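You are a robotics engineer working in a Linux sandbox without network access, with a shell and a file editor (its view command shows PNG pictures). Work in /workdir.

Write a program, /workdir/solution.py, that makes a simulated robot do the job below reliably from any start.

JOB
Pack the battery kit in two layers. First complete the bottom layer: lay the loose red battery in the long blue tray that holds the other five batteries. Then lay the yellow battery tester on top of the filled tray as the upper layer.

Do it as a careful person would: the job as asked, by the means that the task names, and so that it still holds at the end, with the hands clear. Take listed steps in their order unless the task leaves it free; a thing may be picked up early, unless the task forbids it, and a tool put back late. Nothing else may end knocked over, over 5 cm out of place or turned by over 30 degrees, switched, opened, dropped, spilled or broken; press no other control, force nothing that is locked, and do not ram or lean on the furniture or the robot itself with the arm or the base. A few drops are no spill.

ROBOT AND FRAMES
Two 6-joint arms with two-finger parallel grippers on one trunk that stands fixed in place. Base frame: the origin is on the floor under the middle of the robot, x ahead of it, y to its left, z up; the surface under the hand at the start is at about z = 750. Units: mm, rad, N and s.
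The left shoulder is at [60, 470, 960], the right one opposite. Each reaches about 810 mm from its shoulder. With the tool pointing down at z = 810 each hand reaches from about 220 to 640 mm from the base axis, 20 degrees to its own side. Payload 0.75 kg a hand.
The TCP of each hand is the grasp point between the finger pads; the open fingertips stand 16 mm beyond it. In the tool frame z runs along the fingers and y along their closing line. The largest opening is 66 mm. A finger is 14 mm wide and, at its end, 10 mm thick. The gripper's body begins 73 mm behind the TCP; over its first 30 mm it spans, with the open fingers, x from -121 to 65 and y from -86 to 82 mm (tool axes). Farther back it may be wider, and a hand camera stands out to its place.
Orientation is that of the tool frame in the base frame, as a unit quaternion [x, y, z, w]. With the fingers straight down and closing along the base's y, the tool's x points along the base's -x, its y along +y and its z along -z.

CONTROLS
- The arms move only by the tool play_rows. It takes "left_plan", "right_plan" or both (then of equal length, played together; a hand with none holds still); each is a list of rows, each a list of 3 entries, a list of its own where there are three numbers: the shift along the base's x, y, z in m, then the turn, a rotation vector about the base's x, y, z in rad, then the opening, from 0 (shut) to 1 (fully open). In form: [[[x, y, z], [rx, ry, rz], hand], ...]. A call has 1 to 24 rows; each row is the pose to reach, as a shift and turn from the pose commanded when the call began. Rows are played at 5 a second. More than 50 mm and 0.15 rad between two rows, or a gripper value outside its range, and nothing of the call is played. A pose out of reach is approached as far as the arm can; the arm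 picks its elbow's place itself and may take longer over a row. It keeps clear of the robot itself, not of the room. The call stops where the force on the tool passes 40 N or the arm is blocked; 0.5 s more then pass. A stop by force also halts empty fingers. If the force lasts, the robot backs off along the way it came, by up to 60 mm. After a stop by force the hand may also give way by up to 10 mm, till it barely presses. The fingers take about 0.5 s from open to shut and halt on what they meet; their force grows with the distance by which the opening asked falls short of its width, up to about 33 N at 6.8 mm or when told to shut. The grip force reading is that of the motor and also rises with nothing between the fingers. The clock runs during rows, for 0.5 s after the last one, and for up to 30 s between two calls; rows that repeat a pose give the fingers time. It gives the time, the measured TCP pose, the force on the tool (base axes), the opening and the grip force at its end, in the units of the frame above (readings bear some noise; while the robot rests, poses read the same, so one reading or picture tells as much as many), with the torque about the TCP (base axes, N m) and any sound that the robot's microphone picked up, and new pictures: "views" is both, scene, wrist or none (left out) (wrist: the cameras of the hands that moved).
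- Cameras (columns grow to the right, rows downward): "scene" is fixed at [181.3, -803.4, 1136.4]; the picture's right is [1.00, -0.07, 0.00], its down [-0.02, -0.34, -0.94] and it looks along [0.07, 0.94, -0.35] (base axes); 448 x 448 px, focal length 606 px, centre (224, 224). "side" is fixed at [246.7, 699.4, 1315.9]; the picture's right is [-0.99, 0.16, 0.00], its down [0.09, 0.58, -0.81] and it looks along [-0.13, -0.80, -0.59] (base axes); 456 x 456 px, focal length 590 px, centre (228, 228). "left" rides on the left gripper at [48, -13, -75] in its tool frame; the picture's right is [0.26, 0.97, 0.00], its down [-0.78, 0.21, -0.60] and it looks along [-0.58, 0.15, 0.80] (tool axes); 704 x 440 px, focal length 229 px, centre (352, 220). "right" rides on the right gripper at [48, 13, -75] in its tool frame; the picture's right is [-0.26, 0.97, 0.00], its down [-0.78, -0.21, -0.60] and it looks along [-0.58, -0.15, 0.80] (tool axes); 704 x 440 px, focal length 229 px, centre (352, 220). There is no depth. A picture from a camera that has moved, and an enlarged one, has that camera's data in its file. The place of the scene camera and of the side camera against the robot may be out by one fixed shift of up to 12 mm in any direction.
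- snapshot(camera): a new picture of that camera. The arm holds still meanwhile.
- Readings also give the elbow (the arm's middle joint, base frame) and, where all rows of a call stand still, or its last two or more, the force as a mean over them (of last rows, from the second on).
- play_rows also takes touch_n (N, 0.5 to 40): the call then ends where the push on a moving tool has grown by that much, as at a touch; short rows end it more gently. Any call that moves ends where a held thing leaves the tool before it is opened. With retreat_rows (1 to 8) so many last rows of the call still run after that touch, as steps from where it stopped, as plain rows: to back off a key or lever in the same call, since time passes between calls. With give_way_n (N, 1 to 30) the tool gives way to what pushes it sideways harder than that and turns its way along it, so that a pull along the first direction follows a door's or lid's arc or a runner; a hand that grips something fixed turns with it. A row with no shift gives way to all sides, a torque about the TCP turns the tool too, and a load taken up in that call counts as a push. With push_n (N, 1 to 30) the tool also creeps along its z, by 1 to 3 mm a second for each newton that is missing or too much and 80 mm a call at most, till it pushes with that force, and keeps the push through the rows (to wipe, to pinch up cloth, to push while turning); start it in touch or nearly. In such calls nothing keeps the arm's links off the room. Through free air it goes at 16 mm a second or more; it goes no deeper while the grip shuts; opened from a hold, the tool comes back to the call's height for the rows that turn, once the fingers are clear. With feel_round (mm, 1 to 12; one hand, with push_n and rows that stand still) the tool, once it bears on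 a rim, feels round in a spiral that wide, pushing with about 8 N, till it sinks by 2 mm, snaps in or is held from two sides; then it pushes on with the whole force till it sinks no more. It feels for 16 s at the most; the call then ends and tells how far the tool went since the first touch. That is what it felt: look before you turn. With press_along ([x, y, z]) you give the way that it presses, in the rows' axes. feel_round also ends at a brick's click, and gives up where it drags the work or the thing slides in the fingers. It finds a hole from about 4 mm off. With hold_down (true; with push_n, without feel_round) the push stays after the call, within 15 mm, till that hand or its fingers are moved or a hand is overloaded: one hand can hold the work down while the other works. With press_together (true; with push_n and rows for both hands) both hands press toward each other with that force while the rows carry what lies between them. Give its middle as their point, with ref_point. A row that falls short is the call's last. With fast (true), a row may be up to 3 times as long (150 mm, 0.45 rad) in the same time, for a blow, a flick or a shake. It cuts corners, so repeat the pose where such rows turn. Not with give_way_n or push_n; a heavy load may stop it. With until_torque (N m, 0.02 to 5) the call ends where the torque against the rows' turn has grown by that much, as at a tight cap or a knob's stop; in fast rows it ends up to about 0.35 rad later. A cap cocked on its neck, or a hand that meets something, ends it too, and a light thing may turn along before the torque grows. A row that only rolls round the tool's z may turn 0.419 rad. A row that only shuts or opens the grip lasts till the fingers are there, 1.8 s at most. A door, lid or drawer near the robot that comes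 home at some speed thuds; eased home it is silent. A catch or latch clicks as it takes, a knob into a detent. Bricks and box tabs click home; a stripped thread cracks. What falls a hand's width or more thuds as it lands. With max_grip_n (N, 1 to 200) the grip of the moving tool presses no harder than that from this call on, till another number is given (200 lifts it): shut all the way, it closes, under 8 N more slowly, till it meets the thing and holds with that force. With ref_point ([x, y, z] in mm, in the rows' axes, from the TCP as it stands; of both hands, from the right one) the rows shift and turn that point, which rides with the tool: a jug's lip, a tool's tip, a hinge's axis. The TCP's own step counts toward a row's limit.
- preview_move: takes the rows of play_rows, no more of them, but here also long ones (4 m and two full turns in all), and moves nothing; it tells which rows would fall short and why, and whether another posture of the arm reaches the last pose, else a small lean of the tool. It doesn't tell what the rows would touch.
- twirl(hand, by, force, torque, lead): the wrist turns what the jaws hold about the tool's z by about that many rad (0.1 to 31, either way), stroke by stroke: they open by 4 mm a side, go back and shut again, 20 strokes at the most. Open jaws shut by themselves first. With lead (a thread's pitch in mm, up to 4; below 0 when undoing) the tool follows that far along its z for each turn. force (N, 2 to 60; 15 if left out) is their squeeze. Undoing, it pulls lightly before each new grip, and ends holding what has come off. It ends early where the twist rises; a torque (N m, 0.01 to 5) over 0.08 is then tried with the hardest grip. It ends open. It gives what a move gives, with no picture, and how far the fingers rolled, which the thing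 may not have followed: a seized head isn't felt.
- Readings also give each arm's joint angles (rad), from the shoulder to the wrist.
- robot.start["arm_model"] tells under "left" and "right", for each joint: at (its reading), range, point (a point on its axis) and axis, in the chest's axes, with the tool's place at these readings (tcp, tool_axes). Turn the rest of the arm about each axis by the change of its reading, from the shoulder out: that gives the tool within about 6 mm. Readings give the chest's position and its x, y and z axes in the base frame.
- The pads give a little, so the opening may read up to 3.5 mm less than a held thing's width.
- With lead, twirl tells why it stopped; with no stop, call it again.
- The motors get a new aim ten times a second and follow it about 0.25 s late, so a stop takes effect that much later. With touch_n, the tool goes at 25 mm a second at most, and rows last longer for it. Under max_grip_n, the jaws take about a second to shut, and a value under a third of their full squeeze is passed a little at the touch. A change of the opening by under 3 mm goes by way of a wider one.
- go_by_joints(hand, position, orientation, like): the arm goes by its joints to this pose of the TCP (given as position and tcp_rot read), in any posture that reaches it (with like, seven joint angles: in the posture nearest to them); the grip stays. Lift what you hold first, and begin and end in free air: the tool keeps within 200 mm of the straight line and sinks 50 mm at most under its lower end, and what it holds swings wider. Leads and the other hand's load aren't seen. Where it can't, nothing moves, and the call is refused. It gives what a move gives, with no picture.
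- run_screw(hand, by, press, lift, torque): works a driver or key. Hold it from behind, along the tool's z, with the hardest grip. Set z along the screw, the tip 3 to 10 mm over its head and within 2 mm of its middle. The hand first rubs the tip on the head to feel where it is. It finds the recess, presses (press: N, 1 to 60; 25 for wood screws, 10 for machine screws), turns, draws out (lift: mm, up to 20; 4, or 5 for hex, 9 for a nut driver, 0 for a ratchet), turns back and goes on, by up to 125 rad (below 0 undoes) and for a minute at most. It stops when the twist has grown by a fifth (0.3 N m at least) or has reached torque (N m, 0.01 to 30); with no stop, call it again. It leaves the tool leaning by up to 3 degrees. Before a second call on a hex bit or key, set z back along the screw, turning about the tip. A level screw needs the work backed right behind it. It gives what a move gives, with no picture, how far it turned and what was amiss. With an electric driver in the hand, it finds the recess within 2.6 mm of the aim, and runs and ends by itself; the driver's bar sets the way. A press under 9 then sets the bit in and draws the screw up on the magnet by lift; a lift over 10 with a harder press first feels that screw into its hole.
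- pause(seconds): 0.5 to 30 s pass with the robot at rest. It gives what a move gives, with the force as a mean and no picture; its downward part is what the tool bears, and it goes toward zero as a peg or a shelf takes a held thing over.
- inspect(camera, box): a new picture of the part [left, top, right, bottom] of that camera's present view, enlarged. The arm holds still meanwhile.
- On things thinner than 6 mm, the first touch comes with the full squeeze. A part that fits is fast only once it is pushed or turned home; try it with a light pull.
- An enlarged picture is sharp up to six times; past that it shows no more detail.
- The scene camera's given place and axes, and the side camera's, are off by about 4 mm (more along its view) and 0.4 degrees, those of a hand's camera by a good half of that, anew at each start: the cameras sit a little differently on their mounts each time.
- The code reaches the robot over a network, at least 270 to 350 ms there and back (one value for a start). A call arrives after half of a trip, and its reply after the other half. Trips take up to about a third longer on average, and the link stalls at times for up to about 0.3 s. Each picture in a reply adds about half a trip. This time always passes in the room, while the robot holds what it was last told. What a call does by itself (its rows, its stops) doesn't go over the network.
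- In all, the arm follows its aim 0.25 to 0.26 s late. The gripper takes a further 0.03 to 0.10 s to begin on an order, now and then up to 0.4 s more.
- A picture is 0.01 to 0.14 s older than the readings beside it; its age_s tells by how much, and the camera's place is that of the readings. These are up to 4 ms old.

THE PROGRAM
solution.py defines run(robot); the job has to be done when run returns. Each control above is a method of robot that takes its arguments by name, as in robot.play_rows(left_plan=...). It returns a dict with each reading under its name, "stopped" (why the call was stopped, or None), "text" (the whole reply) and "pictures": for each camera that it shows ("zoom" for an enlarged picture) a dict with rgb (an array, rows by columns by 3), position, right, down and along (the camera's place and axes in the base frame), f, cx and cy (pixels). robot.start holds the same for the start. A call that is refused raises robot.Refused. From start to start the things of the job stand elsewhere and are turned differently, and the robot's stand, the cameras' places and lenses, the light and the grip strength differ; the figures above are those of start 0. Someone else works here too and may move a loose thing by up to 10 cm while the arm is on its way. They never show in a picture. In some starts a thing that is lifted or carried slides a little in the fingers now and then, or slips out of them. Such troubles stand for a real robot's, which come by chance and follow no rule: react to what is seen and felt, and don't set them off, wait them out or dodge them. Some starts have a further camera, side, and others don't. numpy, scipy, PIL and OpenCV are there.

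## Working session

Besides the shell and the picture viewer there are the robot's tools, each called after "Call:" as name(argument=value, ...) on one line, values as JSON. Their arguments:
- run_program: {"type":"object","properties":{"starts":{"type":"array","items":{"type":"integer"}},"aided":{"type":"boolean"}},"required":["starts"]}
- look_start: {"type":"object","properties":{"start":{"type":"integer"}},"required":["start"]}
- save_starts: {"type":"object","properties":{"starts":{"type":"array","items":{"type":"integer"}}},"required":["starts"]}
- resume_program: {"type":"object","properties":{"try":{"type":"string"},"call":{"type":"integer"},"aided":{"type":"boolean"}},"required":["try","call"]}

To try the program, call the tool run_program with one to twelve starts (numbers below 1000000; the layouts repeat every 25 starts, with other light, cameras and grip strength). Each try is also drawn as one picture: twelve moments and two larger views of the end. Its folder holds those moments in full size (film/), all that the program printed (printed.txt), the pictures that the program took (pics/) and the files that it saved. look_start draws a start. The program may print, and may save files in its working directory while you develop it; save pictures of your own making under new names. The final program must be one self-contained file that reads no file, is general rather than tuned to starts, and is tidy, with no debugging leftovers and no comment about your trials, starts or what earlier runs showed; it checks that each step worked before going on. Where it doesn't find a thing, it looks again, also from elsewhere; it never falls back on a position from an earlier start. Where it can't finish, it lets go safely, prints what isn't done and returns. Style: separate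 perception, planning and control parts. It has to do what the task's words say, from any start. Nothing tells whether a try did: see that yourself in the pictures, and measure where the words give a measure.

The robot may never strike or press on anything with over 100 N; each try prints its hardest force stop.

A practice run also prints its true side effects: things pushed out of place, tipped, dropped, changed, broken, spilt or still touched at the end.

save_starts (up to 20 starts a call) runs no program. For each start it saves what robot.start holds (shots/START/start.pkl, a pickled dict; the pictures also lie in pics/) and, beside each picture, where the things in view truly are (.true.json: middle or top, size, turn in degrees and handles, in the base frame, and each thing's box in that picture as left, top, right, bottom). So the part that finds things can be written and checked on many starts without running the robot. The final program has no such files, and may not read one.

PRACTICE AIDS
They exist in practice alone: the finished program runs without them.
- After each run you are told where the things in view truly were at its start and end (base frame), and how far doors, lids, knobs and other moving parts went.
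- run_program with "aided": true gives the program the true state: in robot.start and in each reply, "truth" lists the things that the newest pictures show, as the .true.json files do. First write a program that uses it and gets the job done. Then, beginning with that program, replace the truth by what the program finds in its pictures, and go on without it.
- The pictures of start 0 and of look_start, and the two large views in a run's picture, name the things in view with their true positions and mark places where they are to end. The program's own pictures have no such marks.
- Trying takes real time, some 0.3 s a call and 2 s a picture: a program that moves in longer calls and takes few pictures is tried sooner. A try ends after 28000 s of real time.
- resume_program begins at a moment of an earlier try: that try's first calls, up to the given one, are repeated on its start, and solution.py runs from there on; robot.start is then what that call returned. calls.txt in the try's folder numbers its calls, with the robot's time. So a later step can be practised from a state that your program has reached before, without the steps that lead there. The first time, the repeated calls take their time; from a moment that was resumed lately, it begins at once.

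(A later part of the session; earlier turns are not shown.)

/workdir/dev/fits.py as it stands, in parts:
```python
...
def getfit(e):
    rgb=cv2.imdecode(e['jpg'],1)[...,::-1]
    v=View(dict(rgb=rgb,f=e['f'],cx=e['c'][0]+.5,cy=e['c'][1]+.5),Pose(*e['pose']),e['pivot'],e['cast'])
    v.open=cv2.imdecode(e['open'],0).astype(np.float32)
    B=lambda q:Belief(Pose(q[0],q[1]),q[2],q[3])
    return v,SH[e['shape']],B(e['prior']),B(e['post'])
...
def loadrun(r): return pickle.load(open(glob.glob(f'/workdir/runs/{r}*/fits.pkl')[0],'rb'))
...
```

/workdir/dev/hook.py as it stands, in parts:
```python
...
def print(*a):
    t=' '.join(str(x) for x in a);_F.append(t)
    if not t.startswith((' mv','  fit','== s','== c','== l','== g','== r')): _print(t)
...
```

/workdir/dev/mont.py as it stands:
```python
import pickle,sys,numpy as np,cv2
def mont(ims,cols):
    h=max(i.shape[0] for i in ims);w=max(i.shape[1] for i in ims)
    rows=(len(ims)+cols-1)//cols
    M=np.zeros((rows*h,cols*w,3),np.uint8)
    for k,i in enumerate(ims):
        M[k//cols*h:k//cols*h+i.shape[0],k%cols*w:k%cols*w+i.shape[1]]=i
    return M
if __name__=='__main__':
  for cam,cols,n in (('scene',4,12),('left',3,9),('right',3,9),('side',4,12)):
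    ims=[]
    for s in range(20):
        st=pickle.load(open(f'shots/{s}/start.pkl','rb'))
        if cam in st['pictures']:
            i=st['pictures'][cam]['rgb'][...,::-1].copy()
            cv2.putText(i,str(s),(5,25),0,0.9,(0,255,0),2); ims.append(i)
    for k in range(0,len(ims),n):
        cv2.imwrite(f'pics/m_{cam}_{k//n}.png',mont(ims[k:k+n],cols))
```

```bash
cd /workdir && cat src/d_control.py src/e_job.py; cat dev/build.sh; ls dev runs
```

```text
# ========================================================================================= control

class Setback(Exception):
    """A step has not worked; the attempt is given up and the job looked at anew."""


class Hand:
    """Moves one arm. Its joints are soft, so each move is the step from the reading to the goal."""
    TOUCH = 12.0        # N
    PLAY = 24.0         # of an upward move, friction takes up about so much before the hand follows

    def __init__(self, robot, side):
        self.robot, self.side, self.arm = robot, side, Arm(side)
        self.load = self.held = None        # the shape that it holds, and its pose in the tool frame
        self.read(robot.start)
        self.opening = FULL_OPENING

    def read(self, reply):
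        axes = Rotation.from_quat(reply[f"{self.side}_tcp_rot"]).as_matrix()
        self.pose, self.width = Pose(reply[f"{self.side}_position"], axes), reply[f"{self.side}_grip_width"]

    def play(self, origin, poses, **options):
        """Plays the steps from origin to each of the poses; tells whether the call was stopped."""
        rows = [[((pose.t - origin.t) / 1000).tolist(), turn_vector(pose.R @ origin.R.T).tolist(),
                 self.opening / FULL_OPENING] for pose in poses]
        reply = self.robot.play_rows(**{f"{self.side}_plan": rows}, **options)
        self.read(reply)
        if self.load and self.width < self.load.width - 6:
            lost, self.load = self.load, None
            raise Setback(f"the {lost.name} has slipped out of the fingers")
        return bool(reply["stopped"])

    def move(self, goal, stride=25, **options):
        """Goes straight to the goal and lets the arm settle; tells whether it was stopped on the way."""
        poses = [self.pose] + self.arm.path(self.pose, goal, stride)
        poses += poses[-1:] * 3
        return any(self.play(poses[first], poses[first + 1:first + 21], **options)
                   for first in range(0, len(poses) - 1, 20))

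    def move_freely(self, goal, stride=25):
        if self.move(goal, stride):
            raise Setback(f"the {self.side} hand was stopped on its way")

    def set_opening(self, opening):
        self.opening = opening
        self.play(self.pose, [self.pose] * 3)

    def open_wide(self):
        if self.opening < FULL_OPENING:
            self.set_opening(FULL_OPENING)

    def lowest_z(self, tool):
        points = self.held.apply(self.load.body) if self.load else fingertips(self.width)
        return tool.apply(points)[:, 2].min()

    def rise(self):
        """Straight up, till the fingers and the load pass over what stands on the table."""
        clear_z = TABLE_Z + (CARRY if self.load else 80)
        for _ in range(3):
            lack = clear_z - self.lowest_z(self.pose)
            if lack < 5:
                return
            self.move_freely(self.pose.shifted((lack + self.PLAY) * UP), 15)

    def travel(self, goal):
        if np.linalg.norm(goal.t - self.pose.t) > 20 or self.pose.angle_to(goal) > 10 * DEG:
            self.rise()
            self.move_freely(goal, 20 if self.load else 30)

    def miss(self, goal):
        """How far the hand is beside the goal."""
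        return np.linalg.norm((goal.t - self.pose.t)[:2])

    def line_up(self, goal):
        """Comes down to hover over the goal, then works off what friction has left sideways."""
        hover_z = goal.t[2] + max(TABLE_Z + HOVER - self.lowest_z(goal), 14 if self.load else 25)
        for _ in range(8):
            axes = goal.R if self.pose.angle_to(goal) > 1.2 * DEG else self.pose.R
            self.move_freely(Pose((*goal.t[:2], np.clip(self.pose.t[2], hover_z - 6, hover_z)), axes), 10)
            if self.miss(goal) < 1.5 and self.pose.t[2] < hover_z + 4:
                return

    def lower(self, goal):
        """Sinks to the goal or till it touches; tells how far over the goal it has ended."""
        touch, touches = self.TOUCH + 24 * ramp(self.arm.span(goal), 500, Arm.REACH), 0
        for step in range(5):
            left = self.pose.t[2] - goal.t[2]
            if left < 0.7:
                break
            sink = np.clip(goal.t - self.pose.t, (-left / 8, -left / 8, -left), left / 8)
            touched = self.move(self.pose.shifted(sink), 5, touch_n=float(touch))
            short = self.pose.t[2] - goal.t[2]
            touches += touched
            stalled = step and not touches and 0.6 * left < short < 6
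            if stalled or touches == 2 or (touched and short < 3):
                self.play(self.pose, [self.pose.shifted(np.clip(short + 1, 1, 3) * UP)])    # takes the weight off
                break
        return self.pose.t[2] - goal.t[2]

    def grasp(self, shape, held):
        self.set_opening(0.0)
        if not -4 < self.width - shape.width < 2:
            self.set_opening(HANDLING[shape].opening)
            raise Setback(f"the fingers have not closed on the {shape.name}")
        self.load, self.held = shape, held

    def release(self):
        shape, self.load = self.load, None
        self.set_opening(HANDLING[shape].release)


class RoomCamera:
    """A fixed camera. It tells roughly where things are, so that a hand's camera can go there."""

    def __init__(self, robot, name):
        self.robot, self.name = robot, name
        self.cast = np.zeros(2)
        self.cast = self.view_of(robot.start["pictures"][name]).colour_cast()

    def view_of(self, picture):
        return View(picture, axes_of(picture), axes_of(picture).t, self.cast)

    def sightings(self, shape):
        view = self.view_of(self.robot.snapshot(camera=self.name)["pictures"][self.name])
        for pose in search(view, shape, Pose(), *WORK_AREA):
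            box = view.box_round(pose.apply(shape.body), 20)
            zoom = self.view_of(self.robot.inspect(camera=self.name, box=box)["pictures"]["zoom"])
            prior = Belief.about(pose, spread((20, 20, 0.5), (0.3 * DEG, 0.3 * DEG, 20 * DEG)),
                                 error_covariance=np.diag(spread(8, 0.4 * DEG)))
            belief = identify(zoom, shape, [prior])
            if belief:
                yield shape.upright(belief.pose)


class Eye:
    """A hand's camera. It learns how it sits on the hand, and how far off the hand's readings are."""
    ON_TABLE = (0.4, 0.3 * DEG)         # doubt about the height and the tilt of a thing
    LEVEL = (8.0, 0.7 * DEG)
    PROPPED = (8.0, 7 * DEG)

    def __init__(self, hand):
        self.hand = hand
        self.picture = hand.robot.start["pictures"][hand.side]
        self.mount = self.reported_mount = hand.pose.inverse() @ axes_of(self.picture)
        self.cast = np.zeros(2)
        self.view = None                # the picture in which it has last spotted something
        self.error, self.learnt_at = np.zeros(6), hand.pose
        self.doubt = np.diag(spread((0.01, 0.01, 5), (3.5 * DEG, 3.5 * DEG, 1e-4)))

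    def masked(self, frame, tool, with_load):
        for points in Fingers(self.hand.width).bulk:
            frame.hide(tool.apply(points))
        if with_load and self.hand.load:
            frame.hide((tool @ self.hand.held).apply(self.hand.load.body))
        return frame

    def frame_at(self, tool):
        return self.masked(Frame(self.picture, tool @ self.mount, tool.t), tool, True)

    def look(self, points=None, margin=15):
        """A new picture, enlarged round some points (as reported) if they are given."""
        hand, side = self.hand, self.hand.side
        if points is None:
            picture = hand.robot.snapshot(camera=side)["pictures"][side]
        else:
            box = self.frame_at(hand.pose).box_round(points, margin)
            picture = hand.robot.inspect(camera=side, box=box)["pictures"]["zoom"]
        hand.pose = axes_of(picture) @ self.reported_mount.inverse()
        return self.masked(View(picture, hand.pose @ self.mount, hand.pose.t, self.cast), hand.pose, False)

    def calibrate(self):
        """Takes the colour cast from the table, and the camera's true place from the open fingertips."""
        fingers, view = Fingers(self.hand.width), self.look()
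        self.cast = self.cast + view.colour_cast()
        for reach in (6, 2):
            view = view.seen_from(self.hand.pose)
            view.unhide()
            seen = fit(view, fingers, Belief.about(Pose(), spread(2, 0.1 * DEG)), reach)
            if seen.support < 0.5:
                return False
            self.mount = seen.pose.inverse() @ self.mount
            if reach > 2:
                view = self.look(self.hand.pose.apply(fingertips(self.hand.width)), 20)
        return True

    def swing_to(self, point):
        """Turns the learnt error with the arm, about its shoulder, to where the TCP is at a point."""
        (x0, y0, _), (x1, y1, _) = (t - self.hand.arm.shoulder for t in (self.learnt_at.t, point))
        return np.kron(np.eye(2), turn((np.arctan2(y1, x1) - np.arctan2(y0, x0)) * UP))

    def to_reported(self, pivot):
        return true_to_reported(self.swing_to(pivot) @ self.error, pivot)

    def reported(self, pose):
        return self.to_reported(self.hand.pose.t) @ pose

    def prior(self, shape, pose, lie, reach):
        """What is known before a look about a thing that is within about reach of a pose."""
        if lie == self.ON_TABLE:
            pose = level(*pose.t[:2], TABLE_Z + shape.rest, pose.yaw)
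        tool, swing = self.hand.pose, self.swing_to(self.hand.pose.t)
        change = np.linalg.norm(tool.t - self.learnt_at.t) / 100 + tool.angle_to(self.learnt_at)
        drift = spread((0, 0, 0.4 + change), np.array([1, 1, 0]) * (0.2 + 0.4 * change) * DEG)
        return Belief.about(pose, spread((reach, reach, lie[0]), (lie[1], lie[1], reach * DEG)),
                            swing @ self.error, swing @ self.doubt @ swing.T + np.diag(drift))

    def learn(self, shape, belief):
        self.error, self.doubt, self.learnt_at = belief.error, belief.covariance[6:, 6:], self.hand.pose
        return shape.upright(belief.pose)

    def priors(self, shape, pose):
        """The ways in which a thing may lie at about a level pose, the likeliest first."""
        if shape is TRAY or pose.t[2] < TABLE_Z + shape.rest + 3:
            yield self.prior(shape, pose, self.ON_TABLE, 20)
        if shape is not TRAY:
            yield self.prior(shape, pose, self.LEVEL, 20)
        for x, y in shape.leans:
            yield self.prior(shape, pose @ Pose((0, 0, 5), turn((x * DEG, y * DEG, 0))), self.PROPPED, 20)

    def spot(self, shape, centre, half_size, base_z=TABLE_Z):
        """Searches a region for a thing and checks each candidate in an enlarged picture."""
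        view = self.look()
        for pose in search(view, shape, self.to_reported(view.pivot), centre, half_size, base_z):
            self.view = self.look(self.reported(pose).apply(shape.body))
            belief = identify(self.view, shape, self.priors(shape, pose))
            if belief:
                return self.learn(shape, belief)
        return None

    def follow(self, shape, pose):
        """Measures a thing again that should still be at a pose."""
        lie = self.ON_TABLE if abs(pose.t[2] - TABLE_Z - shape.rest) < 2 else self.LEVEL
        lie = (3.0, 2 * DEG) if pose.R[2, 2] < np.cos(2 * DEG) else lie
        view = self.look(self.reported(pose).apply(shape.body))
        belief = fit(view, shape, self.prior(shape, pose, lie, 5))
        if not belief.confirmed:
            raise Setback(f"the {shape.name} is no longer seen where it was")
        return self.learn(shape, belief)

    def measure_load(self, view):
        """Updates where the held thing sits in the fingers, if the picture shows that."""
        hand = self.hand
        for doubt in (1, 4):
            prior = Belief.about(hand.held, spread((3 * doubt, 1, 2 * doubt), np.array([1, 3 * doubt, 1]) * DEG))
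            belief = fit(view.seen_from(hand.pose), hand.load, prior, 6 * doubt)
            if belief.confirmed:
                hand.held = squared(hand.load, belief.pose)
                return True
        return False

    def check_load(self):
        return self.measure_load(self.look((self.hand.pose @ self.hand.held).apply(self.hand.load.body)))

    def follow_tray(self, tray, reach):
        """Measures the load and, past it, as much of the tray as is in view."""
        view = self.look()
        self.measure_load(view)
        belief = fit(self.masked(view, self.hand.pose, True), TRAY, self.prior(TRAY, tray, self.ON_TABLE, reach / 2), reach)
        if belief.visible < 0.1:
            return tray
        if belief.support < 0.6 or belief.strain > 5:
            raise Setback("the tray is no longer seen where it was")
        return self.learn(TRAY, belief)


# ========================================================================================= the job

class Packer:
    ATTEMPTS = 15

    def __init__(self, robot):
        self.eyes = [Eye(Hand(robot, side)) for side in ("right", "left")]
        self.room = [RoomCamera(robot, name) for name in ("scene", "side") if name in robot.start["pictures"]]
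        self.seen = {}                  # the pose at which each thing was last measured
        self.origin = None              # the pose of the hand as it took up its load

    def rest(self, eye):
        eye.hand.travel(eye.hand.arm.lookouts()[0])
        eye.hand.open_wide()

    def bring(self, eye, goal):
        """Takes one hand to a goal, with the other out of its way."""
        for other in self.eyes:
            if other is not eye:
                self.rest(other)
        eye.hand.travel(goal)

    def prepare(self):
        for eye in self.eyes:
            for lookout in eye.hand.arm.lookouts():
                self.bring(eye, lookout)
                if eye.calibrate():
                    break

    def sightings(self, shape):
        """Poses at which a thing was last seen, and at which one camera after another sees it."""
        yield self.seen.get(shape)
        for count, lookouts in enumerate(zip(*(eye.hand.arm.lookouts() for eye in self.eyes))):
            for eye, lookout in zip(self.eyes, lookouts):
                self.bring(eye, lookout)
                yield eye.spot(shape, *WORK_AREA)
            if count == 0:
                for camera in self.room:
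                    yield from camera.sightings(shape)

    def close_in(self, shape, station):
        """Follows a thing till it is measured from its station.

        station(pose) tells which hand's camera is to look at it from where, or None if none can."""
        for pose in self.sightings(shape):
            looked = None
            for _ in range(5):
                plan = pose and station(pose)
                if not plan:
                    break
                eye, tool = plan
                if eye is looked and eye.hand.miss(tool) < 30 and eye.hand.pose.angle_to(tool) < 20 * DEG:
                    self.seen[shape] = pose
                    return pose
                self.bring(eye, tool)
                eye.hand.open_wide()
                looked, pose = eye, eye.spot(shape, pose.t[:2], (200, 200), pose.t[2] - shape.rest)
        raise Setback(f"the {shape.name} is not seen anywhere within reach")

    def survey(self, eye, shape):
        """Looks into the tray; tells whether the thing is in its place, and the berths there are for it."""
        tray = self.close_in(TRAY, lambda pose: (eye, eye.hand.arm.over(pose, 135)))
        options = berths(shape, widest_gap(eye.view, eye.reported(tray)))
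        layer = TRAY.floor + (0 if shape is BATTERY else BATTERY.width)
        thing = eye.spot(shape, tray.t[:2], (130, 130), TABLE_Z + layer)
        if thing:
            self.seen[shape] = thing
        return bool(thing) and is_packed(shape, thing, tray), options

    def choose_grip(self, shape, thing, options):
        """The camera of the hand that best takes the thing to the tray, and its grip; or None."""
        choices = [(best_grip(eye.hand.arm, shape, thing, self.seen[TRAY], options, eye.to_reported), eye)
                   for eye in self.eyes]
        choices = [(choice[0], eye, choice[1]) for choice, eye in choices if choice]
        return min(choices, key=lambda choice: choice[0])[1:] if choices else None

    def pick_up(self, shape, options):
        """Takes the thing up and gives the camera of the hand that holds it."""
        def over(eye, grip, thing, distance):
            tool = grip.tool_for(thing)
            return eye.hand.arm.eased(eye.to_reported(tool.t) @ tool, back=distance)[0]

        def station(thing):
            choice = self.choose_grip(shape, thing, options)
            return choice and (choice[0], over(*choice, thing, 100))

        thing = self.close_in(shape, station)
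        eye, grip = self.choose_grip(shape, thing, options)
        hand = eye.hand
        hand.opening = HANDLING[shape].opening
        hand.move_freely(over(eye, grip, thing, 55), 15)
        thing = eye.follow(shape, thing)
        for _ in range(3):
            hand.line_up(over(eye, grip, thing, 0))
            thing = eye.follow(shape, thing)
            goal = over(eye, grip, thing, 0)
            if hand.miss(goal) < 3:
                break
        if hand.miss(goal) > 5 or hand.lower(goal) > 4:
            raise Setback(f"the fingers did not get round the {shape.name}")
        self.origin = hand.pose
        hand.grasp(shape, squared(shape, hand.pose.inverse() @ eye.reported(thing)))
        hand.rise()
        eye.check_load()
        return eye

    def lay_down(self, eye, options):
        hand, shape = eye.hand, eye.hand.load

        def choose():
            choice = best_berth(hand.arm, shape, hand.held, self.seen[TRAY], options, eye.to_reported, slack=8)
            if not choice:
                raise Setback(f"the {shape.name} can't be laid down as it is held")
            return choice[1]

        def goal():
            return tool_for_laying(hand.arm, shape, hand.held, self.seen[TRAY] @ berth, eye.to_reported)[0]

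        def carried():
            tool = raised_to(goal(), hand.held.apply(shape.body), TABLE_Z + CARRY + 5)
            return hand.arm.eased(tool)[0]

        berth = choose()
        self.bring(eye, tray_viewpoint(hand.arm, carried(), hand.pose, eye.to_reported(goal().t) @ self.seen[TRAY],
                                       eye.frame_at, hand.width))
        self.seen[TRAY] = eye.follow_tray(self.seen[TRAY], 25)
        options = [option for option in options if option[0].angle_to(berth) < 1]
        berth = choose()
        hand.travel(carried())
        self.seen[TRAY] = eye.follow_tray(self.seen[TRAY], 12)
        for _ in range(3):
            hand.line_up(goal())
            self.seen[TRAY] = eye.follow_tray(self.seen[TRAY], 8)
            if hand.miss(goal()) < 3:
                break
        if hand.miss(goal()) > 6 or hand.lower(goal()) > 6:
            raise Setback(f"the {shape.name} did not get down to its place")
        hand.release()
        hand.rise()

    def let_go(self):
        """Sets down any load where it was taken from, and lifts the hands clear."""
        for hand in (eye.hand for eye in self.eyes):
            for _ in range(3):
                try:
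                    if hand.load:
                        hand.travel(raised_to(self.origin, hand.held.apply(hand.load.body), TABLE_Z + CARRY))
                        hand.line_up(self.origin)
                        hand.lower(self.origin)
                        hand.release()
                    hand.rise()
                    break
                except Setback as setback:
                    print(f"While letting go, {setback}.")

    def pack(self, shape, eye):
        """Works till the thing is seen in its place, and tells whether it is.

        The hands' readings are off in different ways, so the one that carries also surveys the tray."""
        for attempts_left in range(self.ATTEMPTS, -1, -1):
            try:
                packed, options = self.survey(eye, shape)
                if packed:
                    return True
                if attempts_left:
                    eye = self.pick_up(shape, options)
                    self.lay_down(eye, options)
            except Setback as setback:
                print(f"Starting over: {setback}.")
                self.let_go()
        return False


def run(robot):
    packer = Packer(robot)
    right, left = packer.eyes
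    to_do = [(BATTERY, right, "the red battery is not in the tray"),
             (TESTER, left, "the tester is not on top of the tray")]
    try:
        packer.prepare()
        while to_do and packer.pack(*to_do[0][:2]):
            to_do.pop(0)
        for eye in packer.eyes:
            packer.rest(eye)
    except (Setback, robot.Refused) as trouble:
        print(f"Stopped: {trouble}")
        packer.let_go()
    print("Not done: " + "; ".join(text for _, _, text in to_do) + "." if to_do else "The kit is packed.")
#!/bin/bash
cd /workdir; cat src/[a-e]_*.py > solution.py
[ "$1" = final ] || cat dev/hook.py >> solution.py
python3 -c "import solution" && rm -rf __pycache__; wc -l solution.py
dev:
build.sh
calib.py
calib2.py
calib3.py
calib4.py
camerr.py
core.py
explib.py
fits.py
hook.py
lg.sh
load.py
mont.py
mounts.pkl
t_bat.py
t_bat2.py
t_bat3.py
t_plan.py
t_search.py

runs:
002_start0
003_start5
004_start12
004_start3
004_start9
005_start3
006_start0
007_start1
007_start2
007_start6
008_start18
008_start3
008_start7
008_start8
```

```bash
cd /workdir && cat dev/hook.py dev/fits.py dev/lg.sh; ls runs/008_start18 runs/008_start18/pics | head -120; cat runs/008_start18/printed.txt
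```

```text
# ---- practice hook: logs only
import pickle as _pk, traceback as _tb
np.set_printoptions(precision=1,suppress=True,linewidth=200)
_F=[]
_print=print
def print(*a):
    t=' '.join(str(x) for x in a);_F.append(t)
    if not t.startswith((' mv','  fit','== s','== c','== l','== g','== r')): _print(t)
_S=dict(n=0,t=0,truth={},log=[])
def _truth(r):
    for t in r.get('truth') or []:
        if 'size' in t and 'centre' in t:
            c=t['centre'];a=np.radians(t['yaw'])
            if t['name']=='battery tray': _S['truth']['tray']=np.r_[c,t['yaw']]
            if t['name']=='battery tester': _S['truth']['tester']=np.r_[c,t['yaw']]
class _R:
    def __init__(s,r): s._r=r;s.start=r.start;s.Refused=r.Refused
    def __getattr__(s,k):
        def f(**a):
            r=getattr(s._r,k)(**a);_S['n']+=1;_S['t']=r.get('time_s',_S['t']);_S['last']=r;_truth(r)
            if r.get('stopped') or 'out of reach' in r['text'] or 'fall' in r['text'] or 'thud' in r['text']: print('   !!',_S['n'],(r.get('stopped') or '')[:75],[l[:200] for l in r['text'].split('\n') if 'sound' in l or 'thud' in l or 'reach' in l] or '')
            return r
        return f
_fit=fit
def fit(view,shape,prior,reach_mm=10):
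    b=_fit(view,shape,prior,reach_mm);k=len(_S['log']);lk=shape.likeness(view,b.in_view(view))
    print(f"  fit#{k} c{_S['n']} {shape.name} z{view.focal/229:.1f} sup {b.support:.2f} lk {lk:.1f} vis {b.visible:.2f} str {b.strain:.1f} t {b.pose.t} yaw {b.pose.yaw/DEG:.1f} tilt {np.degrees(np.arcsin(b.pose.R[2,:2]))} dz {b.error[2]:.1f} w {b.error[3:5]/DEG}")
    if _S.get('rgb') is not view.rgb: _S['rgb']=view.rgb;ok,_S['buf']=cv2.imencode('.jpg',view.rgb[...,::-1].astype(np.uint8),[1,97,cv2.IMWRITE_JPEG_SAMPLING_FACTOR,cv2.IMWRITE_JPEG_SAMPLING_FACTOR_444])
    pk=lambda q:(q.pose.t,q.pose.R,q.error,q.covariance)
    _S['log'].append(dict(jpg=_S['buf'],open=cv2.imencode('.png',view.open.astype(np.uint8))[1],pose=(view.pose.t,view.pose.R),pivot=view.pivot,f=view.focal,c=view.centre,shape=shape.name,prior=pk(prior),post=pk(b),reach=reach_mm,cast=_S.get('cast'),support=b.support))
    return b
_look=Eye.look
def _lk(s,*a,**k): _S['cast']=s.cast;return _look(s,*a,**k)
Eye.look=_lk
_vo=RoomCamera.view_of
def _v(s,p): _S['cast']=s.cast;return _vo(s,p)
RoomCamera.view_of=_v
_move=Hand.move
def _mv(s,goal,stride=25,**o):
    r=_move(s,goal,stride,**o)
    print(f" mv c{_S['n']} t{_S['t']} {s.side[0]} {goal.t} err {s.pose.t-goal.t} rot {turn_vector(s.pose.R@goal.R.T)/DEG} F {_S['last'][s.side+'_ft_force']} w {s.width} {'T' if o else ''}{' STOP' if r else ''}");return r
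Hand.move=_mv
def _wrap(cls,name):
    f=getattr(cls,name)
    def g(s,*a,**k):
        r=f(s,*a,**k);print('==',name,*[x.name for x in a if isinstance(x,Shape)],'->',(r[0].hand.side,r[1].flip//3,round(r[1].pitch/DEG),round(r[1].roll/DEG)) if name=='choose_grip' and r else round(r,1) if isinstance(r,float) else '',getattr(s,'width',''));return r
    setattr(cls,name,g)
for _c,_n in((Packer,'choose_grip'),(Packer,'survey'),(Hand,'lower'),(Hand,'grasp'),(Hand,'release')): _wrap(_c,_n)
_ip=is_packed
def is_packed(shape,thing,tray):
    r=_ip(shape,thing,tray);p=tray.inverse()@thing;print('== packed',shape.name,r,p.apply(shape.middle*(1,1,0)),round(p.yaw/DEG),np.degrees(np.arcsin(p.R[2,:2])));return r
_wg=widest_gap
def widest_gap(v,t):
    g=_wg(v,t);print('== gap',g.t,round(g.yaw/DEG));return g
_run=run
def run(robot):
    try: _run(_R(robot))
    except Exception: print(_tb.format_exc())
    open('log.txt','w').write('\n'.join(_F)+'\n')
    _pk.dump(_S['log'],open('fits.pkl','wb'))
from load import *
SH=dict(tray=TRAY,tester=TESTER,battery=BATTERY,fingers=Fingers(66))
def getfit(e):
    rgb=cv2.imdecode(e['jpg'],1)[...,::-1]
    v=View(dict(rgb=rgb,f=e['f'],cx=e['c'][0]+.5,cy=e['c'][1]+.5),Pose(*e['pose']),e['pivot'],e['cast'])
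    v.open=cv2.imdecode(e['open'],0).astype(np.float32)
    B=lambda q:Belief(Pose(q[0],q[1]),q[2],q[3])
    return v,SH[e['shape']],B(e['prior']),B(e['post'])
def show(v,sh,b,prior=None,label=''):
    im=draw(v);im=cv2.convertScaleAbs(im,alpha=1.3)
    if prior: draw(v,sh,prior.in_view(v),im,(255,255,0))
    pose=b.in_view(v);P,n,_=outline_samples(v,sh,pose)
    if len(P):
        px=v.project(pose.apply(P));o,c=find_edges(v,sh.colour,px,n,3);tol=2.5*(.4+.04*v.scale_at(pose.t))
        for e,oo,cc in zip(px,o,c): cv2.circle(im,tuple((e*16).astype(int)),20,(0,0,255) if cc<=.25 else (0,255,255) if abs(oo)>tol else (0,255,0),-1,cv2.LINE_AA,4)
    cv2.putText(im,label,(8,24),0,.7,(255,255,255),2);return im
def loadrun(r): return pickle.load(open(glob.glob(f'/workdir/runs/{r}*/fits.pkl')[0],'rb'))
if __name__=='__main__':
    ims=[]
    for a in sys.argv[1:]:
        r,ks=a.split(':');L=loadrun(r)
        for k in ks.split(','):
            v,sh,p,b=getfit(L[int(k)]);ims.append(show(v,sh,b,None,f'{r} #{k}'))
    cv2.imwrite('/workdir/pics/a.png',mont(ims,3 if len(ims)>4 else 2))
#!/bin/bash
# lg.sh run from to : compact log
sed -n "/$2/,/$3/p" /workdir/runs/$1*/log.txt | grep -v 'survey\|choose_grip' | awk '/ mv/{printf "%s %s", $2,$4; sub(/.* t[0-9.]+ [lr]/,""); sub(/rot \[[^]]*\]/,""); print; next} /fit#/{sub(/ w \[.*/,"")} {print}' | sed 's/  */ /g' | cut -c1-130
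runs/008_start18:
calls.txt
film
film.png
fits.pkl
log.txt
pics
printed.txt
solution.py

runs/008_start18/pics:
000_left.json
000_left.png
000_right.json
000_right.png
000_scene.json
000_scene.png
000_side.json
000_side.png
004_right.json
004_right.png
005_zoom.json
005_zoom.png
006_left.json
006_left.png
007_zoom.json
007_zoom.png
008_right.json
008_right.png
009_zoom.json
009_zoom.png
013_right.json
013_right.png
014_zoom.json
014_zoom.png
015_right.json
015_right.png
019_right.json
019_right.png
020_zoom.json
020_zoom.png
021_zoom.json
021_zoom.png
022_zoom.json
022_zoom.png
024_zoom.json
024_zoom.png
025_left.json
025_left.png
026_scene.json
026_scene.png
027_zoom.json
027_zoom.png
028_zoom.json
028_zoom.png
029_zoom.json
029_zoom.png
030_zoom.json
030_zoom.png
031_side.json
031_side.png
032_zoom.json
032_zoom.png
037_right.json
037_right.png
038_zoom.json
038_zoom.png
041_zoom.json
041_zoom.png
046_right.json
046_right.png
047_zoom.json
047_zoom.png
048_right.json
048_right.png
051_right.json
051_right.png
052_zoom.json
052_zoom.png
055_zoom.json
055_zoom.png
059_zoom.json
059_zoom.png
064_right.json
064_right.png
065_zoom.json
065_zoom.png
066_right.json
066_right.png
069_right.json
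069_right.png
070_zoom.json
070_zoom.png
073_zoom.json
073_zoom.png
075_zoom.json
075_zoom.png
080_zoom.json
080_zoom.png
083_right.json
083_right.png
084_right.json
084_right.png
090_right.json
090_right.png
099_right.json
099_right.png
100_zoom.json
100_zoom.png
101_right.json
101_right.png
102_zoom.json
102_zoom.png
108_left.json
108_left.png
109_zoom.json
109_zoom.png
111_left.json
111_left.png
114_right.json
Starting over: the battery is no longer seen where it was.
Starting over: the battery is no longer seen where it was.
== packed battery True [-44.4   1.7   9.8] -86 [-0.3  0. ]
== packed tester True [ 0.9  4.8 17.9] -2 [-0.3 -1.3]
The kit is packed.
```

```bash
cd /workdir && grep -n "battery" runs/008_start18/log.txt | cut -c1-220 | head -80
```

```text
11:== survey battery ->  
13:  fit#6 c17 battery z7.0 sup 0.28 lk 0.4 vis 1.00 str 0.2 t [ 546.2 -264.9  757. ] yaw 16.3 tilt [0. 0.] dz 2.4 w [ 2.3 -1.1]
14:  fit#7 c17 battery z7.0 sup 0.26 lk 0.0 vis 1.00 str 0.3 t [ 541.4 -266.3  757. ] yaw -163.8 tilt [-0. -0.] dz 1.8 w [ 2.1 -0.6]
15:  fit#8 c17 battery z7.0 sup 0.29 lk 0.4 vis 1.00 str 0.3 t [ 549.1 -263.4  755.3] yaw 16.3 tilt [ 0. -0.] dz 2.6 w [ 2.4 -1.1]
16:  fit#9 c17 battery z7.0 sup 0.25 lk 0.0 vis 1.00 str 0.3 t [ 541.5 -266.3  757.1] yaw -163.8 tilt [-0.1 -0. ] dz 1.9 w [ 2.1 -0.6]
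17:  fit#10 c17 battery z7.0 sup 0.14 lk 0.0 vis 1.00 str 0.3 t [ 549.3 -263.4  762.8] yaw 16.4 tilt [15.2 -0.5] dz 1.6 w [ 2.2 -0.5]
18:  fit#11 c17 battery z7.0 sup 0.16 lk 0.0 vis 1.00 str 0.7 t [ 539.7 -266.7  764.5] yaw -163.4 tilt [-17.3   0.2] dz 0.9 w [ 2.  -0.2]
19:  fit#12 c17 battery z7.0 sup 0.26 lk 0.4 vis 1.00 str 0.3 t [ 547.  -264.1  760.9] yaw 15.6 tilt [-14.2   0.1] dz 2.4 w [ 2.4 -1.2]
20:  fit#13 c17 battery z7.0 sup 0.21 lk 0.0 vis 1.00 str 0.4 t [ 548.1 -264.   761.4] yaw -163.1 tilt [17.1  0.2] dz 2.2 w [ 2.4 -1.2]
21:  fit#14 c18 battery z7.0 sup 0.28 lk 0.0 vis 1.00 str 0.4 t [ 519.2 -272.6  757. ] yaw 15.0 tilt [-0.  0.] dz 1.5 w [ 2.1 -0.5]
22:  fit#15 c18 battery z7.0 sup 0.19 lk 0.0 vis 1.00 str 0.3 t [ 512.4 -273.4  757. ] yaw -171.0 tilt [-0. -0.] dz 2.2 w [ 2.3 -0.9]
23:  fit#16 c18 battery z7.0 sup 0.26 lk 0.0 vis 1.00 str 0.3 t [ 518.5 -272.8  757.9] yaw 14.9 tilt [-0.  0.] dz 1.6 w [ 2.1 -0.5]
24:  fit#17 c18 battery z7.0 sup 0.18 lk 0.0 vis 1.00 str 0.3 t [ 511.5 -273.7  756.7] yaw -170.9 tilt [-0. -0.] dz 2.0 w [ 2.3 -0.8]
25:  fit#18 c18 battery z7.0 sup 0.26 lk 0.0 vis 1.00 str 0.3 t [ 514.6 -273.8  762.2] yaw 13.1 tilt [13.2  0.7] dz 1.8 w [ 2.3 -1. ]
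26:  fit#19 c18 battery z7.0 sup 0.21 lk 0.0 vis 1.00 str 0.4 t [ 516.1 -273.   761.3] yaw -167.9 tilt [-12.8  -0.2] dz 2.2 w [ 2.4 -1.2]
27:  fit#20 c18 battery z7.0 sup 0.35 lk 0.0 vis 1.00 str 0.5 t [ 520.  -272.6  763. ] yaw 17.5 tilt [-15.1   0.5] dz 1.5 w [ 2.1 -0.3]
28:  fit#21 c18 battery z7.0 sup 0.23 lk 0.0 vis 1.00 str 0.2 t [ 514.8 -273.8  762.6] yaw -165.8 tilt [14.4 -0.2] dz 1.7 w [ 2.2 -0.6]
29:  fit#22 c19 battery z7.0 sup 0.33 lk 0.0 vis 0.83 str 0.7 t [ 489.5 -276.1  757. ] yaw 2.1 tilt [-0.  0.] dz 2.1 w [ 2.2 -1.3]
30:  fit#23 c19 battery z7.0 sup 0.27 lk 0.0 vis 0.72 str 1.1 t [ 478.1 -277.8  757. ] yaw -178.7 tilt [-0. -0.] dz 1.3 w [ 2.  -0.2]
31:  fit#24 c19 battery z7.0 sup 0.33 lk 0.0 vis 0.83 str 0.7 t [ 489.6 -275.7  756.7] yaw 2.2 tilt [-0. -0.] dz 2.0 w [ 2.2 -1.2]
32:  fit#25 c19 battery z7.0 sup 0.26 lk 0.0 vis 0.72 str 1.1 t [ 477.  -278.2  758.7] yaw -178.6 tilt [-0.1 -0. ] dz 1.2 w [ 2.  -0.1]
33:  fit#26 c19 battery z7.0 sup 0.32 lk 0.0 vis 0.84 str 1.1 t [ 482.  -278.6  763.5] yaw -1.2 tilt [18.   0.6] dz 1.3 w [ 2.1 -0.8]
34:  fit#27 c19 battery z7.0 sup 0.24 lk 0.0 vis 0.90 str 1.4 t [ 502.2 -274.1  759.5] yaw -178.0 tilt [-8.3 -0.2] dz 3.0 w [ 2.5 -1.7]
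35:  fit#28 c19 battery z7.0 sup 0.29 lk 0.0 vis 1.00 str 0.6 t [ 499.8 -277.5  763.1] yaw 11.0 tilt [-15.5   1.3] dz 1.5 w [ 2.  -0.3]
36:  fit#29 c19 battery z7.0 sup 0.27 lk 0.0 vis 0.94 str 0.5 t [ 492.7 -277.8  763.4] yaw -173.5 tilt [16.4  0.2] dz 1.3 w [ 2.2 -0.7]
37:  fit#30 c20 battery z7.0 sup 0.11 lk 0.0 vis 1.00 str 0.5 t [ 563.8 -258.3  757. ] yaw 20.6 tilt [-0.  0.] dz 1.9 w [ 2.4 -1. ]
38:  fit#31 c20 battery z7.0 sup 0.10 lk 0.0 vis 1.00 str 0.5 t [ 560.6 -256.7  757. ] yaw -154.8 tilt [0. 0.] dz 0.6 w [ 2.3 -0.8]
39:  fit#32 c20 battery z7.0 sup 0.12 lk 0.0 vis 1.00 str 0.6 t [ 563.7 -258.2  757.1] yaw 19.4 tilt [-0.  0.] dz 1.9 w [ 2.4 -1. ]
40:  fit#33 c20 battery z7.0 sup 0.14 lk 0.0 vis 1.00 str 0.7 t [ 559.  -257.   760.4] yaw -155.1 tilt [0.1 0. ] dz 0.5 w [ 2.4 -1. ]
41:  fit#34 c20 battery z7.0 sup 0.15 lk 0.0 vis 0.77 str 1.7 t [ 545.2 -262.1  769. ] yaw 38.0 tilt [15.1 -0.2] dz -1.0 w [1.6 0.4]
42:  fit#35 c20 battery z7.0 sup 0.12 lk 0.0 vis 0.87 str 0.6 t [ 562.3 -255.4  764.1] yaw -153.7 tilt [-12.3  -0.9] dz 1.1 w [ 2.  -0.6]
43:  fit#36 c20 battery z7.0 sup 0.18 lk 0.0 vis 0.94 str 2.4 t [ 533.8 -268.5  771. ] yaw 29.5 tilt [-12.4   1.1] dz -1.9 w [1.5 0.5]
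44:  fit#37 c20 battery z7.0 sup 0.19 lk 0.2 vis 0.94 str 2.1 t [ 548.  -261.   769.6] yaw -153.5 tilt [24.5 -0.4] dz -1.3 w [ 1.8 -0.1]
45:  fit#38 c23 battery z17.3 sup 0.30 lk 0.0 vis 1.00 str 0.2 t [474.4 -88.1 757. ] yaw 64.0 tilt [-0.  0.] dz -0.8 w [-0.  0.]
46:  fit#39 c23 battery z17.3 sup 0.12 lk 0.0 vis 1.00 str 0.5 t [477.3 -82.1 757. ] yaw -114.7 tilt [ 0. -0.] dz -1.5 w [-0.  0.]
47:  fit#40 c24 battery z17.3 sup 0.19 lk 0.0 vis 1.00 str 0.3 t [481.4 -73.3 757. ] yaw 62.1 tilt [-0.  0.] dz 1.5 w [ 0.1 -0. ]
48:  fit#41 c24 battery z17.3 sup 0.11 lk 0.0 vis 1.00 str 0.2 t [482.2 -72.5 757. ] yaw -117.1 tilt [-0.  0.] dz -0.7 w [-0.  0.]
49:  fit#42 c25 battery z17.3 sup 0.24 lk 0.0 vis 1.00 str 0.6 t [512.1  94.2 757. ] yaw 80.7 tilt [ 0. -0.] dz 2.7 w [ 0. -0.]
50:  fit#43 c25 battery z17.3 sup 0.08 lk 0.0 vis 1.00 str 0.6 t [514.4  94.7 757. ] yaw -87.7 tilt [ 0.1 -0. ] dz -0.0 w [0.2 0. ]
51:  fit#44 c26 battery z17.3 sup 0.21 lk 0.7 vis 0.57 str 1.0 t [ 472.1 -113.8  757. ] yaw 102.5 tilt [-0. -0.] dz 0.0 w [0. 0.]
52:  fit#45 c26 battery z17.3 sup 0.21 lk 0.0 vis 0.42 str 1.0 t [ 472.  -113.5  757. ] yaw -78.5 tilt [ 0. -0.] dz 0.2 w [0. 0.]
53:  fit#46 c28 battery z15.5 sup 0.96 lk 0.0 vis 1.00 str 0.6 t [ 210.6 -188.8  757. ] yaw 124.8 tilt [-0.  0.] dz 4.0 w [-0.   0.1]
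54:  fit#47 c28 battery z15.5 sup 0.96 lk 0.5 vis 1.00 str 1.7 t [ 204.6 -194.7  757. ] yaw -55.4 tilt [-0. -0.] dz 10.9 w [-0.2  0.2]
55:== choose_grip battery -> ('right', 1.0, 24, -10) 
57:  fit#48 c32 battery z4.4 sup 0.74 lk 0.0 vis 1.00 str 1.6 t [ 213.1 -196.8  756.9] yaw 128.5 tilt [-0.  0.] dz 5.3 w [2.9 0.8]
58:  fit#49 c32 battery z4.4 sup 0.74 lk 0.5 vis 0.96 str 0.5 t [ 216.3 -200.7  757. ] yaw -51.3 tilt [-0. -0.] dz 2.7 w [2.2 0.2]
59:  fit#50 c32 battery z4.4 sup 0.72 lk 0.0 vis 1.00 str 0.6 t [ 213.5 -196.9  753.1] yaw 128.4 tilt [-0.1  0. ] dz 2.3 w [2.6 0.5]
60:  fit#51 c32 battery z4.4 sup 0.74 lk 0.5 vis 0.96 str 0.5 t [ 216.3 -200.5  755.8] yaw -51.3 tilt [-0.2 -0. ] dz 2.0 w [2.1 0.1]
61:  fit#52 c32 battery z4.4 sup 0.73 lk 0.0 vis 1.00 str 2.4 t [ 213.3 -196.8  753.6] yaw 128.5 tilt [-0.  1.] dz 2.6 w [2.7 0.6]
62:  fit#53 c32 battery z4.4 sup 0.72 lk 0.5 vis 0.96 str 2.1 t [ 214.7 -198.5  755.5] yaw -51.4 tilt [-1.8 -0.9] dz 2.5 w [2.7 0.6]
63:  fit#54 c32 battery z4.4 sup 0.64 lk 0.0 vis 1.00 str 1.4 t [ 210.6 -193.3  751.4] yaw 128.1 tilt [-14.1   1.6] dz 2.8 w [2.5 0.4]
64:  fit#55 c32 battery z4.4 sup 0.43 lk 0.0 vis 1.00 str 2.0 t [ 207.5 -189.5  749.2] yaw -52.0 tilt [21.4  0.9] dz 3.0 w [2.6 0.5]
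65:== choose_grip battery -> ('right', 1.0, 16, -5) 
66:== choose_grip battery -> ('right', 1.0, 16, -5) 
68:  fit#56 c34 battery z3.3 sup 0.66 lk 0.4 vis 1.00 str 0.5 t [ 218.3 -200.4  757. ] yaw -51.2 tilt [ 0. -0.] dz 2.6 w [2.3 0.5]
69:Starting over: the battery is no longer seen where it was.
74:== survey battery ->  
75:== choose_grip battery -> ('right', 1.0, 16, -5) 
77:  fit#58 c43 battery z4.2 sup 0.87 lk 0.0 vis 1.00 str 2.0 t [ 216.  -197.7  756.9] yaw 128.5 tilt [-0.  0.] dz 6.1 w [2.9 1. ]
78:  fit#59 c43 battery z4.2 sup 0.83 lk 0.4 vis 0.94 str 1.7 t [ 218.9 -201.2  756.9] yaw -51.5 tilt [-0.1  0. ] dz 4.8 w [1.8 0.1]
79:  fit#60 c43 battery z4.2 sup 0.86 lk 0.0 vis 1.00 str 0.7 t [ 216.4 -197.9  751.9] yaw 128.4 tilt [-0.1 -0. ] dz 2.0 w [2.6 0.7]
80:  fit#61 c43 battery z4.2 sup 0.82 lk 0.4 vis 0.95 str 1.4 t [ 218.9 -201.   753. ] yaw -51.6 tilt [-0.5  0. ] dz 2.0 w [ 1.7 -0.1]
81:  fit#62 c43 battery z4.2 sup 0.86 lk 0.0 vis 1.00 str 2.5 t [ 216.1 -197.5  752.4] yaw 128.4 tilt [ 0.2 -0.1] dz 2.4 w [2.8 0.8]
82:  fit#63 c43 battery z4.2 sup 0.80 lk 0.4 vis 0.96 str 2.1 t [ 216.9 -198.4  753.3] yaw -51.6 tilt [-2.7 -0.4] dz 2.3 w [2.8 0.8]
83:  fit#64 c43 battery z4.2 sup 0.86 lk 0.0 vis 1.00 str 2.4 t [ 217.  -198.6  752.3] yaw 128.4 tilt [-0.7 -0.1] dz 2.4 w [2.3 0.4]
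84:  fit#65 c43 battery z4.2 sup 0.47 lk 0.0 vis 1.00 str 2.1 t [ 212.  -192.2  749.9] yaw -51.6 tilt [23.7 -1. ] dz 2.6 w [2.7 0.7]
85:== choose_grip battery -> ('right', 1.0, 24, -5) 
86:== choose_grip battery -> ('right', 1.0, 24, -5) 
88:  fit#66 c45 battery z3.5 sup 0.70 lk 0.5 vis 1.00 str 2.4 t [ 215.8 -200.2  757.3] yaw -51.0 tilt [ 0.1 -0. ] dz 2.0 w [2.4 0.2]
91:  fit#67 c48 battery z2.8 sup 0.66 lk 0.5 vis 1.00 str 0.7 t [ 216.8 -199.   757.1] yaw -50.9 tilt [ 0. -0.] dz 1.4 w [2.3 0.5]
92:Starting over: the battery is no longer seen where it was.
97:== survey battery ->  
98:== choose_grip battery -> ('right', 1.0, 16, -5) 
100:  fit#69 c57 battery z4.3 sup 0.85 lk 0.0 vis 1.00 str 2.2 t [ 216.  -197.9  756.9] yaw 128.5 tilt [-0.  0.] dz 6.3 w [3.  0.9]
101:  fit#70 c57 battery z4.3 sup 0.81 lk 0.5 vis 1.00 str 0.8 t [ 218.8 -200.9  756.9] yaw -51.6 tilt [-0. -0.] dz 3.4 w [2.5 0.4]
102:  fit#71 c57 battery z4.3 sup 0.86 lk 0.0 vis 1.00 str 0.7 t [ 216.4 -198.   751.7] yaw 128.4 tilt [-0.1 -0. ] dz 2.1 w [2.7 0.5]
103:  fit#72 c57 battery z4.3 sup 0.78 lk 0.5 vis 1.00 str 0.8 t [ 219.  -200.9  754. ] yaw -51.6 tilt [-0.3 -0. ] dz 1.9 w [2.2 0. ]
104:  fit#73 c57 battery z4.3 sup 0.86 lk 0.0 vis 1.00 str 2.5 t [ 216.1 -197.6  752.2] yaw 128.4 tilt [ 0.2 -0.6] dz 2.5 w [2.9 0.7]
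105:  fit#74 c57 battery z4.3 sup 0.77 lk 0.5 vis 1.00 str 2.2 t [ 217.4 -199.   753.9] yaw -51.6 tilt [-2.1 -1.3] dz 2.3 w [2.9 0.6]
106:  fit#75 c57 battery z4.3 sup 0.86 lk 0.0 vis 1.00 str 2.4 t [ 217.  -198.7  752.1] yaw 128.4 tilt [-0.6 -0.5] dz 2.5 w [2.5 0.3]
```

```bash
cd /workdir/dev && python3 fits.py 008_start18:49,56,59,67 && echo ok
```

```text
ok
```

View /workdir/pics/a.png

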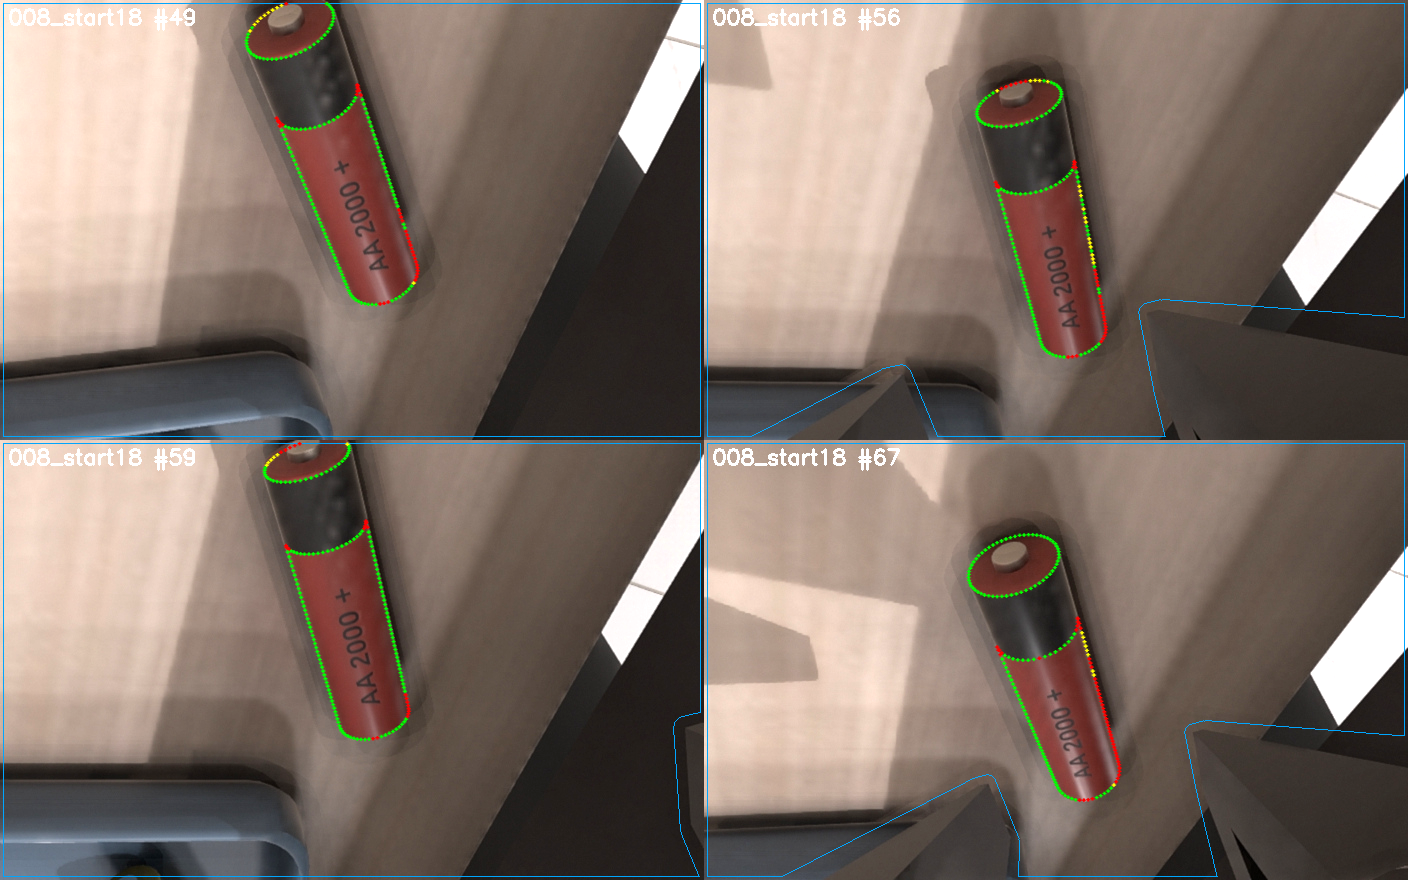

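```bash
cd /workdir/dev && cat load.py && cat > t_red.py <<'E'
from fits import *
L=loadrun('008_start18')
ims=[]
for k in (49,56,67):
    v,sh,p,b=getfit(L[k])
    rg=v.chroma[...,0];gb=v.chroma[...,1]
    ims.append(cv2.applyColorMap(np.clip(rg*255/0.8,0,255).astype(np.uint8),cv2.COLORMAP_TURBO))
    print(L[k]['cast'], np.percentile(rg,[5,25,50,75,90]))
for k in (49,56,67):
    v,sh,p,b=getfit(L[k])
    ims.append(cv2.cvtColor((v.colours['red']*255).astype(np.uint8),cv2.COLOR_GRAY2BGR))
cv2.imwrite('/workdir/pics/a.png',cv2.resize(mont(ims,3),None,fx=.6,fy=.6))
E
python3 t_red.py
```

```text
import glob,pickle,json,sys
src=''.join(open(f).read() for f in sorted(glob.glob('/workdir/src/[a-e]_*.py')))
exec(compile(src,'main','exec'),globals())
np.set_printoptions(precision=2,suppress=True,linewidth=170)
from mont import mont
def truth(s):
    th={}
    for f in glob.glob(f'/workdir/shots/{s%25}/pics/*.true.json'):
        for t in json.load(open(f))['things']:
            if 'size' in t and 'centre' in t:
                c=t['centre'];a=np.radians(t['yaw'])
                if t['name']=='battery tray': th['tray']=level(c[0],c[1],750,a)
                if t['name']=='battery tester': th['tester']=level(c[0],c[1],750,a-np.pi/2)
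                if t['name']=='rechargeable battery' and c[2]<759: th['battery']=level(c[0],c[1],757,a+np.pi/2)@Pose(-BATTERY.middle)
    return th
MOUNT={}
for h,s in(('left',-1),('right',1)):
    al=np.array([-.577,-.153*s,.802]);ri=np.array([-.256*s,.9667,0]);MOUNT[h]=Pose((47.7,12.8*s,-75.3),Rotation.from_matrix(np.c_[ri,np.cross(al,ri),al]).as_matrix())
def mkview(pic,h=None,cast=np.zeros(2),w=66,shift=np.zeros(3)):
    P=axes_of(pic)
    if not h: return View(pic,P,P.t,cast)
    tool=P@MOUNT[h].inverse();v=View(pic,tool@Pose(-shift)@MOUNT[h],tool.t,cast);v.tool=tool
    for b in Fingers(w).bulk: v.hide(tool.apply(b))
    return v
def draw(view,shape=None,pose=None,im=None,col=(0,255,0)):
    if im is None:
        im=view.rgb[...,::-1].clip(0,255).astype(np.uint8).copy()
        cs,_=cv2.findContours((view.open>.5).astype(np.uint8),cv2.RETR_LIST,cv2.CHAIN_APPROX_SIMPLE);cv2.drawContours(im,cs,-1,(255,128,0),1)
    if pose is not None:
        P,n,_=outline_samples(view,shape,pose)
        for e in view.project(pose.apply(P)): cv2.circle(im,tuple((e*16).astype(int)),14,col,-1,cv2.LINE_AA,4)
    return im
[0.02 0.  ] [-0.03  0.09  0.11  0.13  0.15]
[0.02 0.  ] [0.01 0.09 0.11 0.13 0.15]
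[0.02 0.  ] [0.01 0.1  0.11 0.13 0.15]
```

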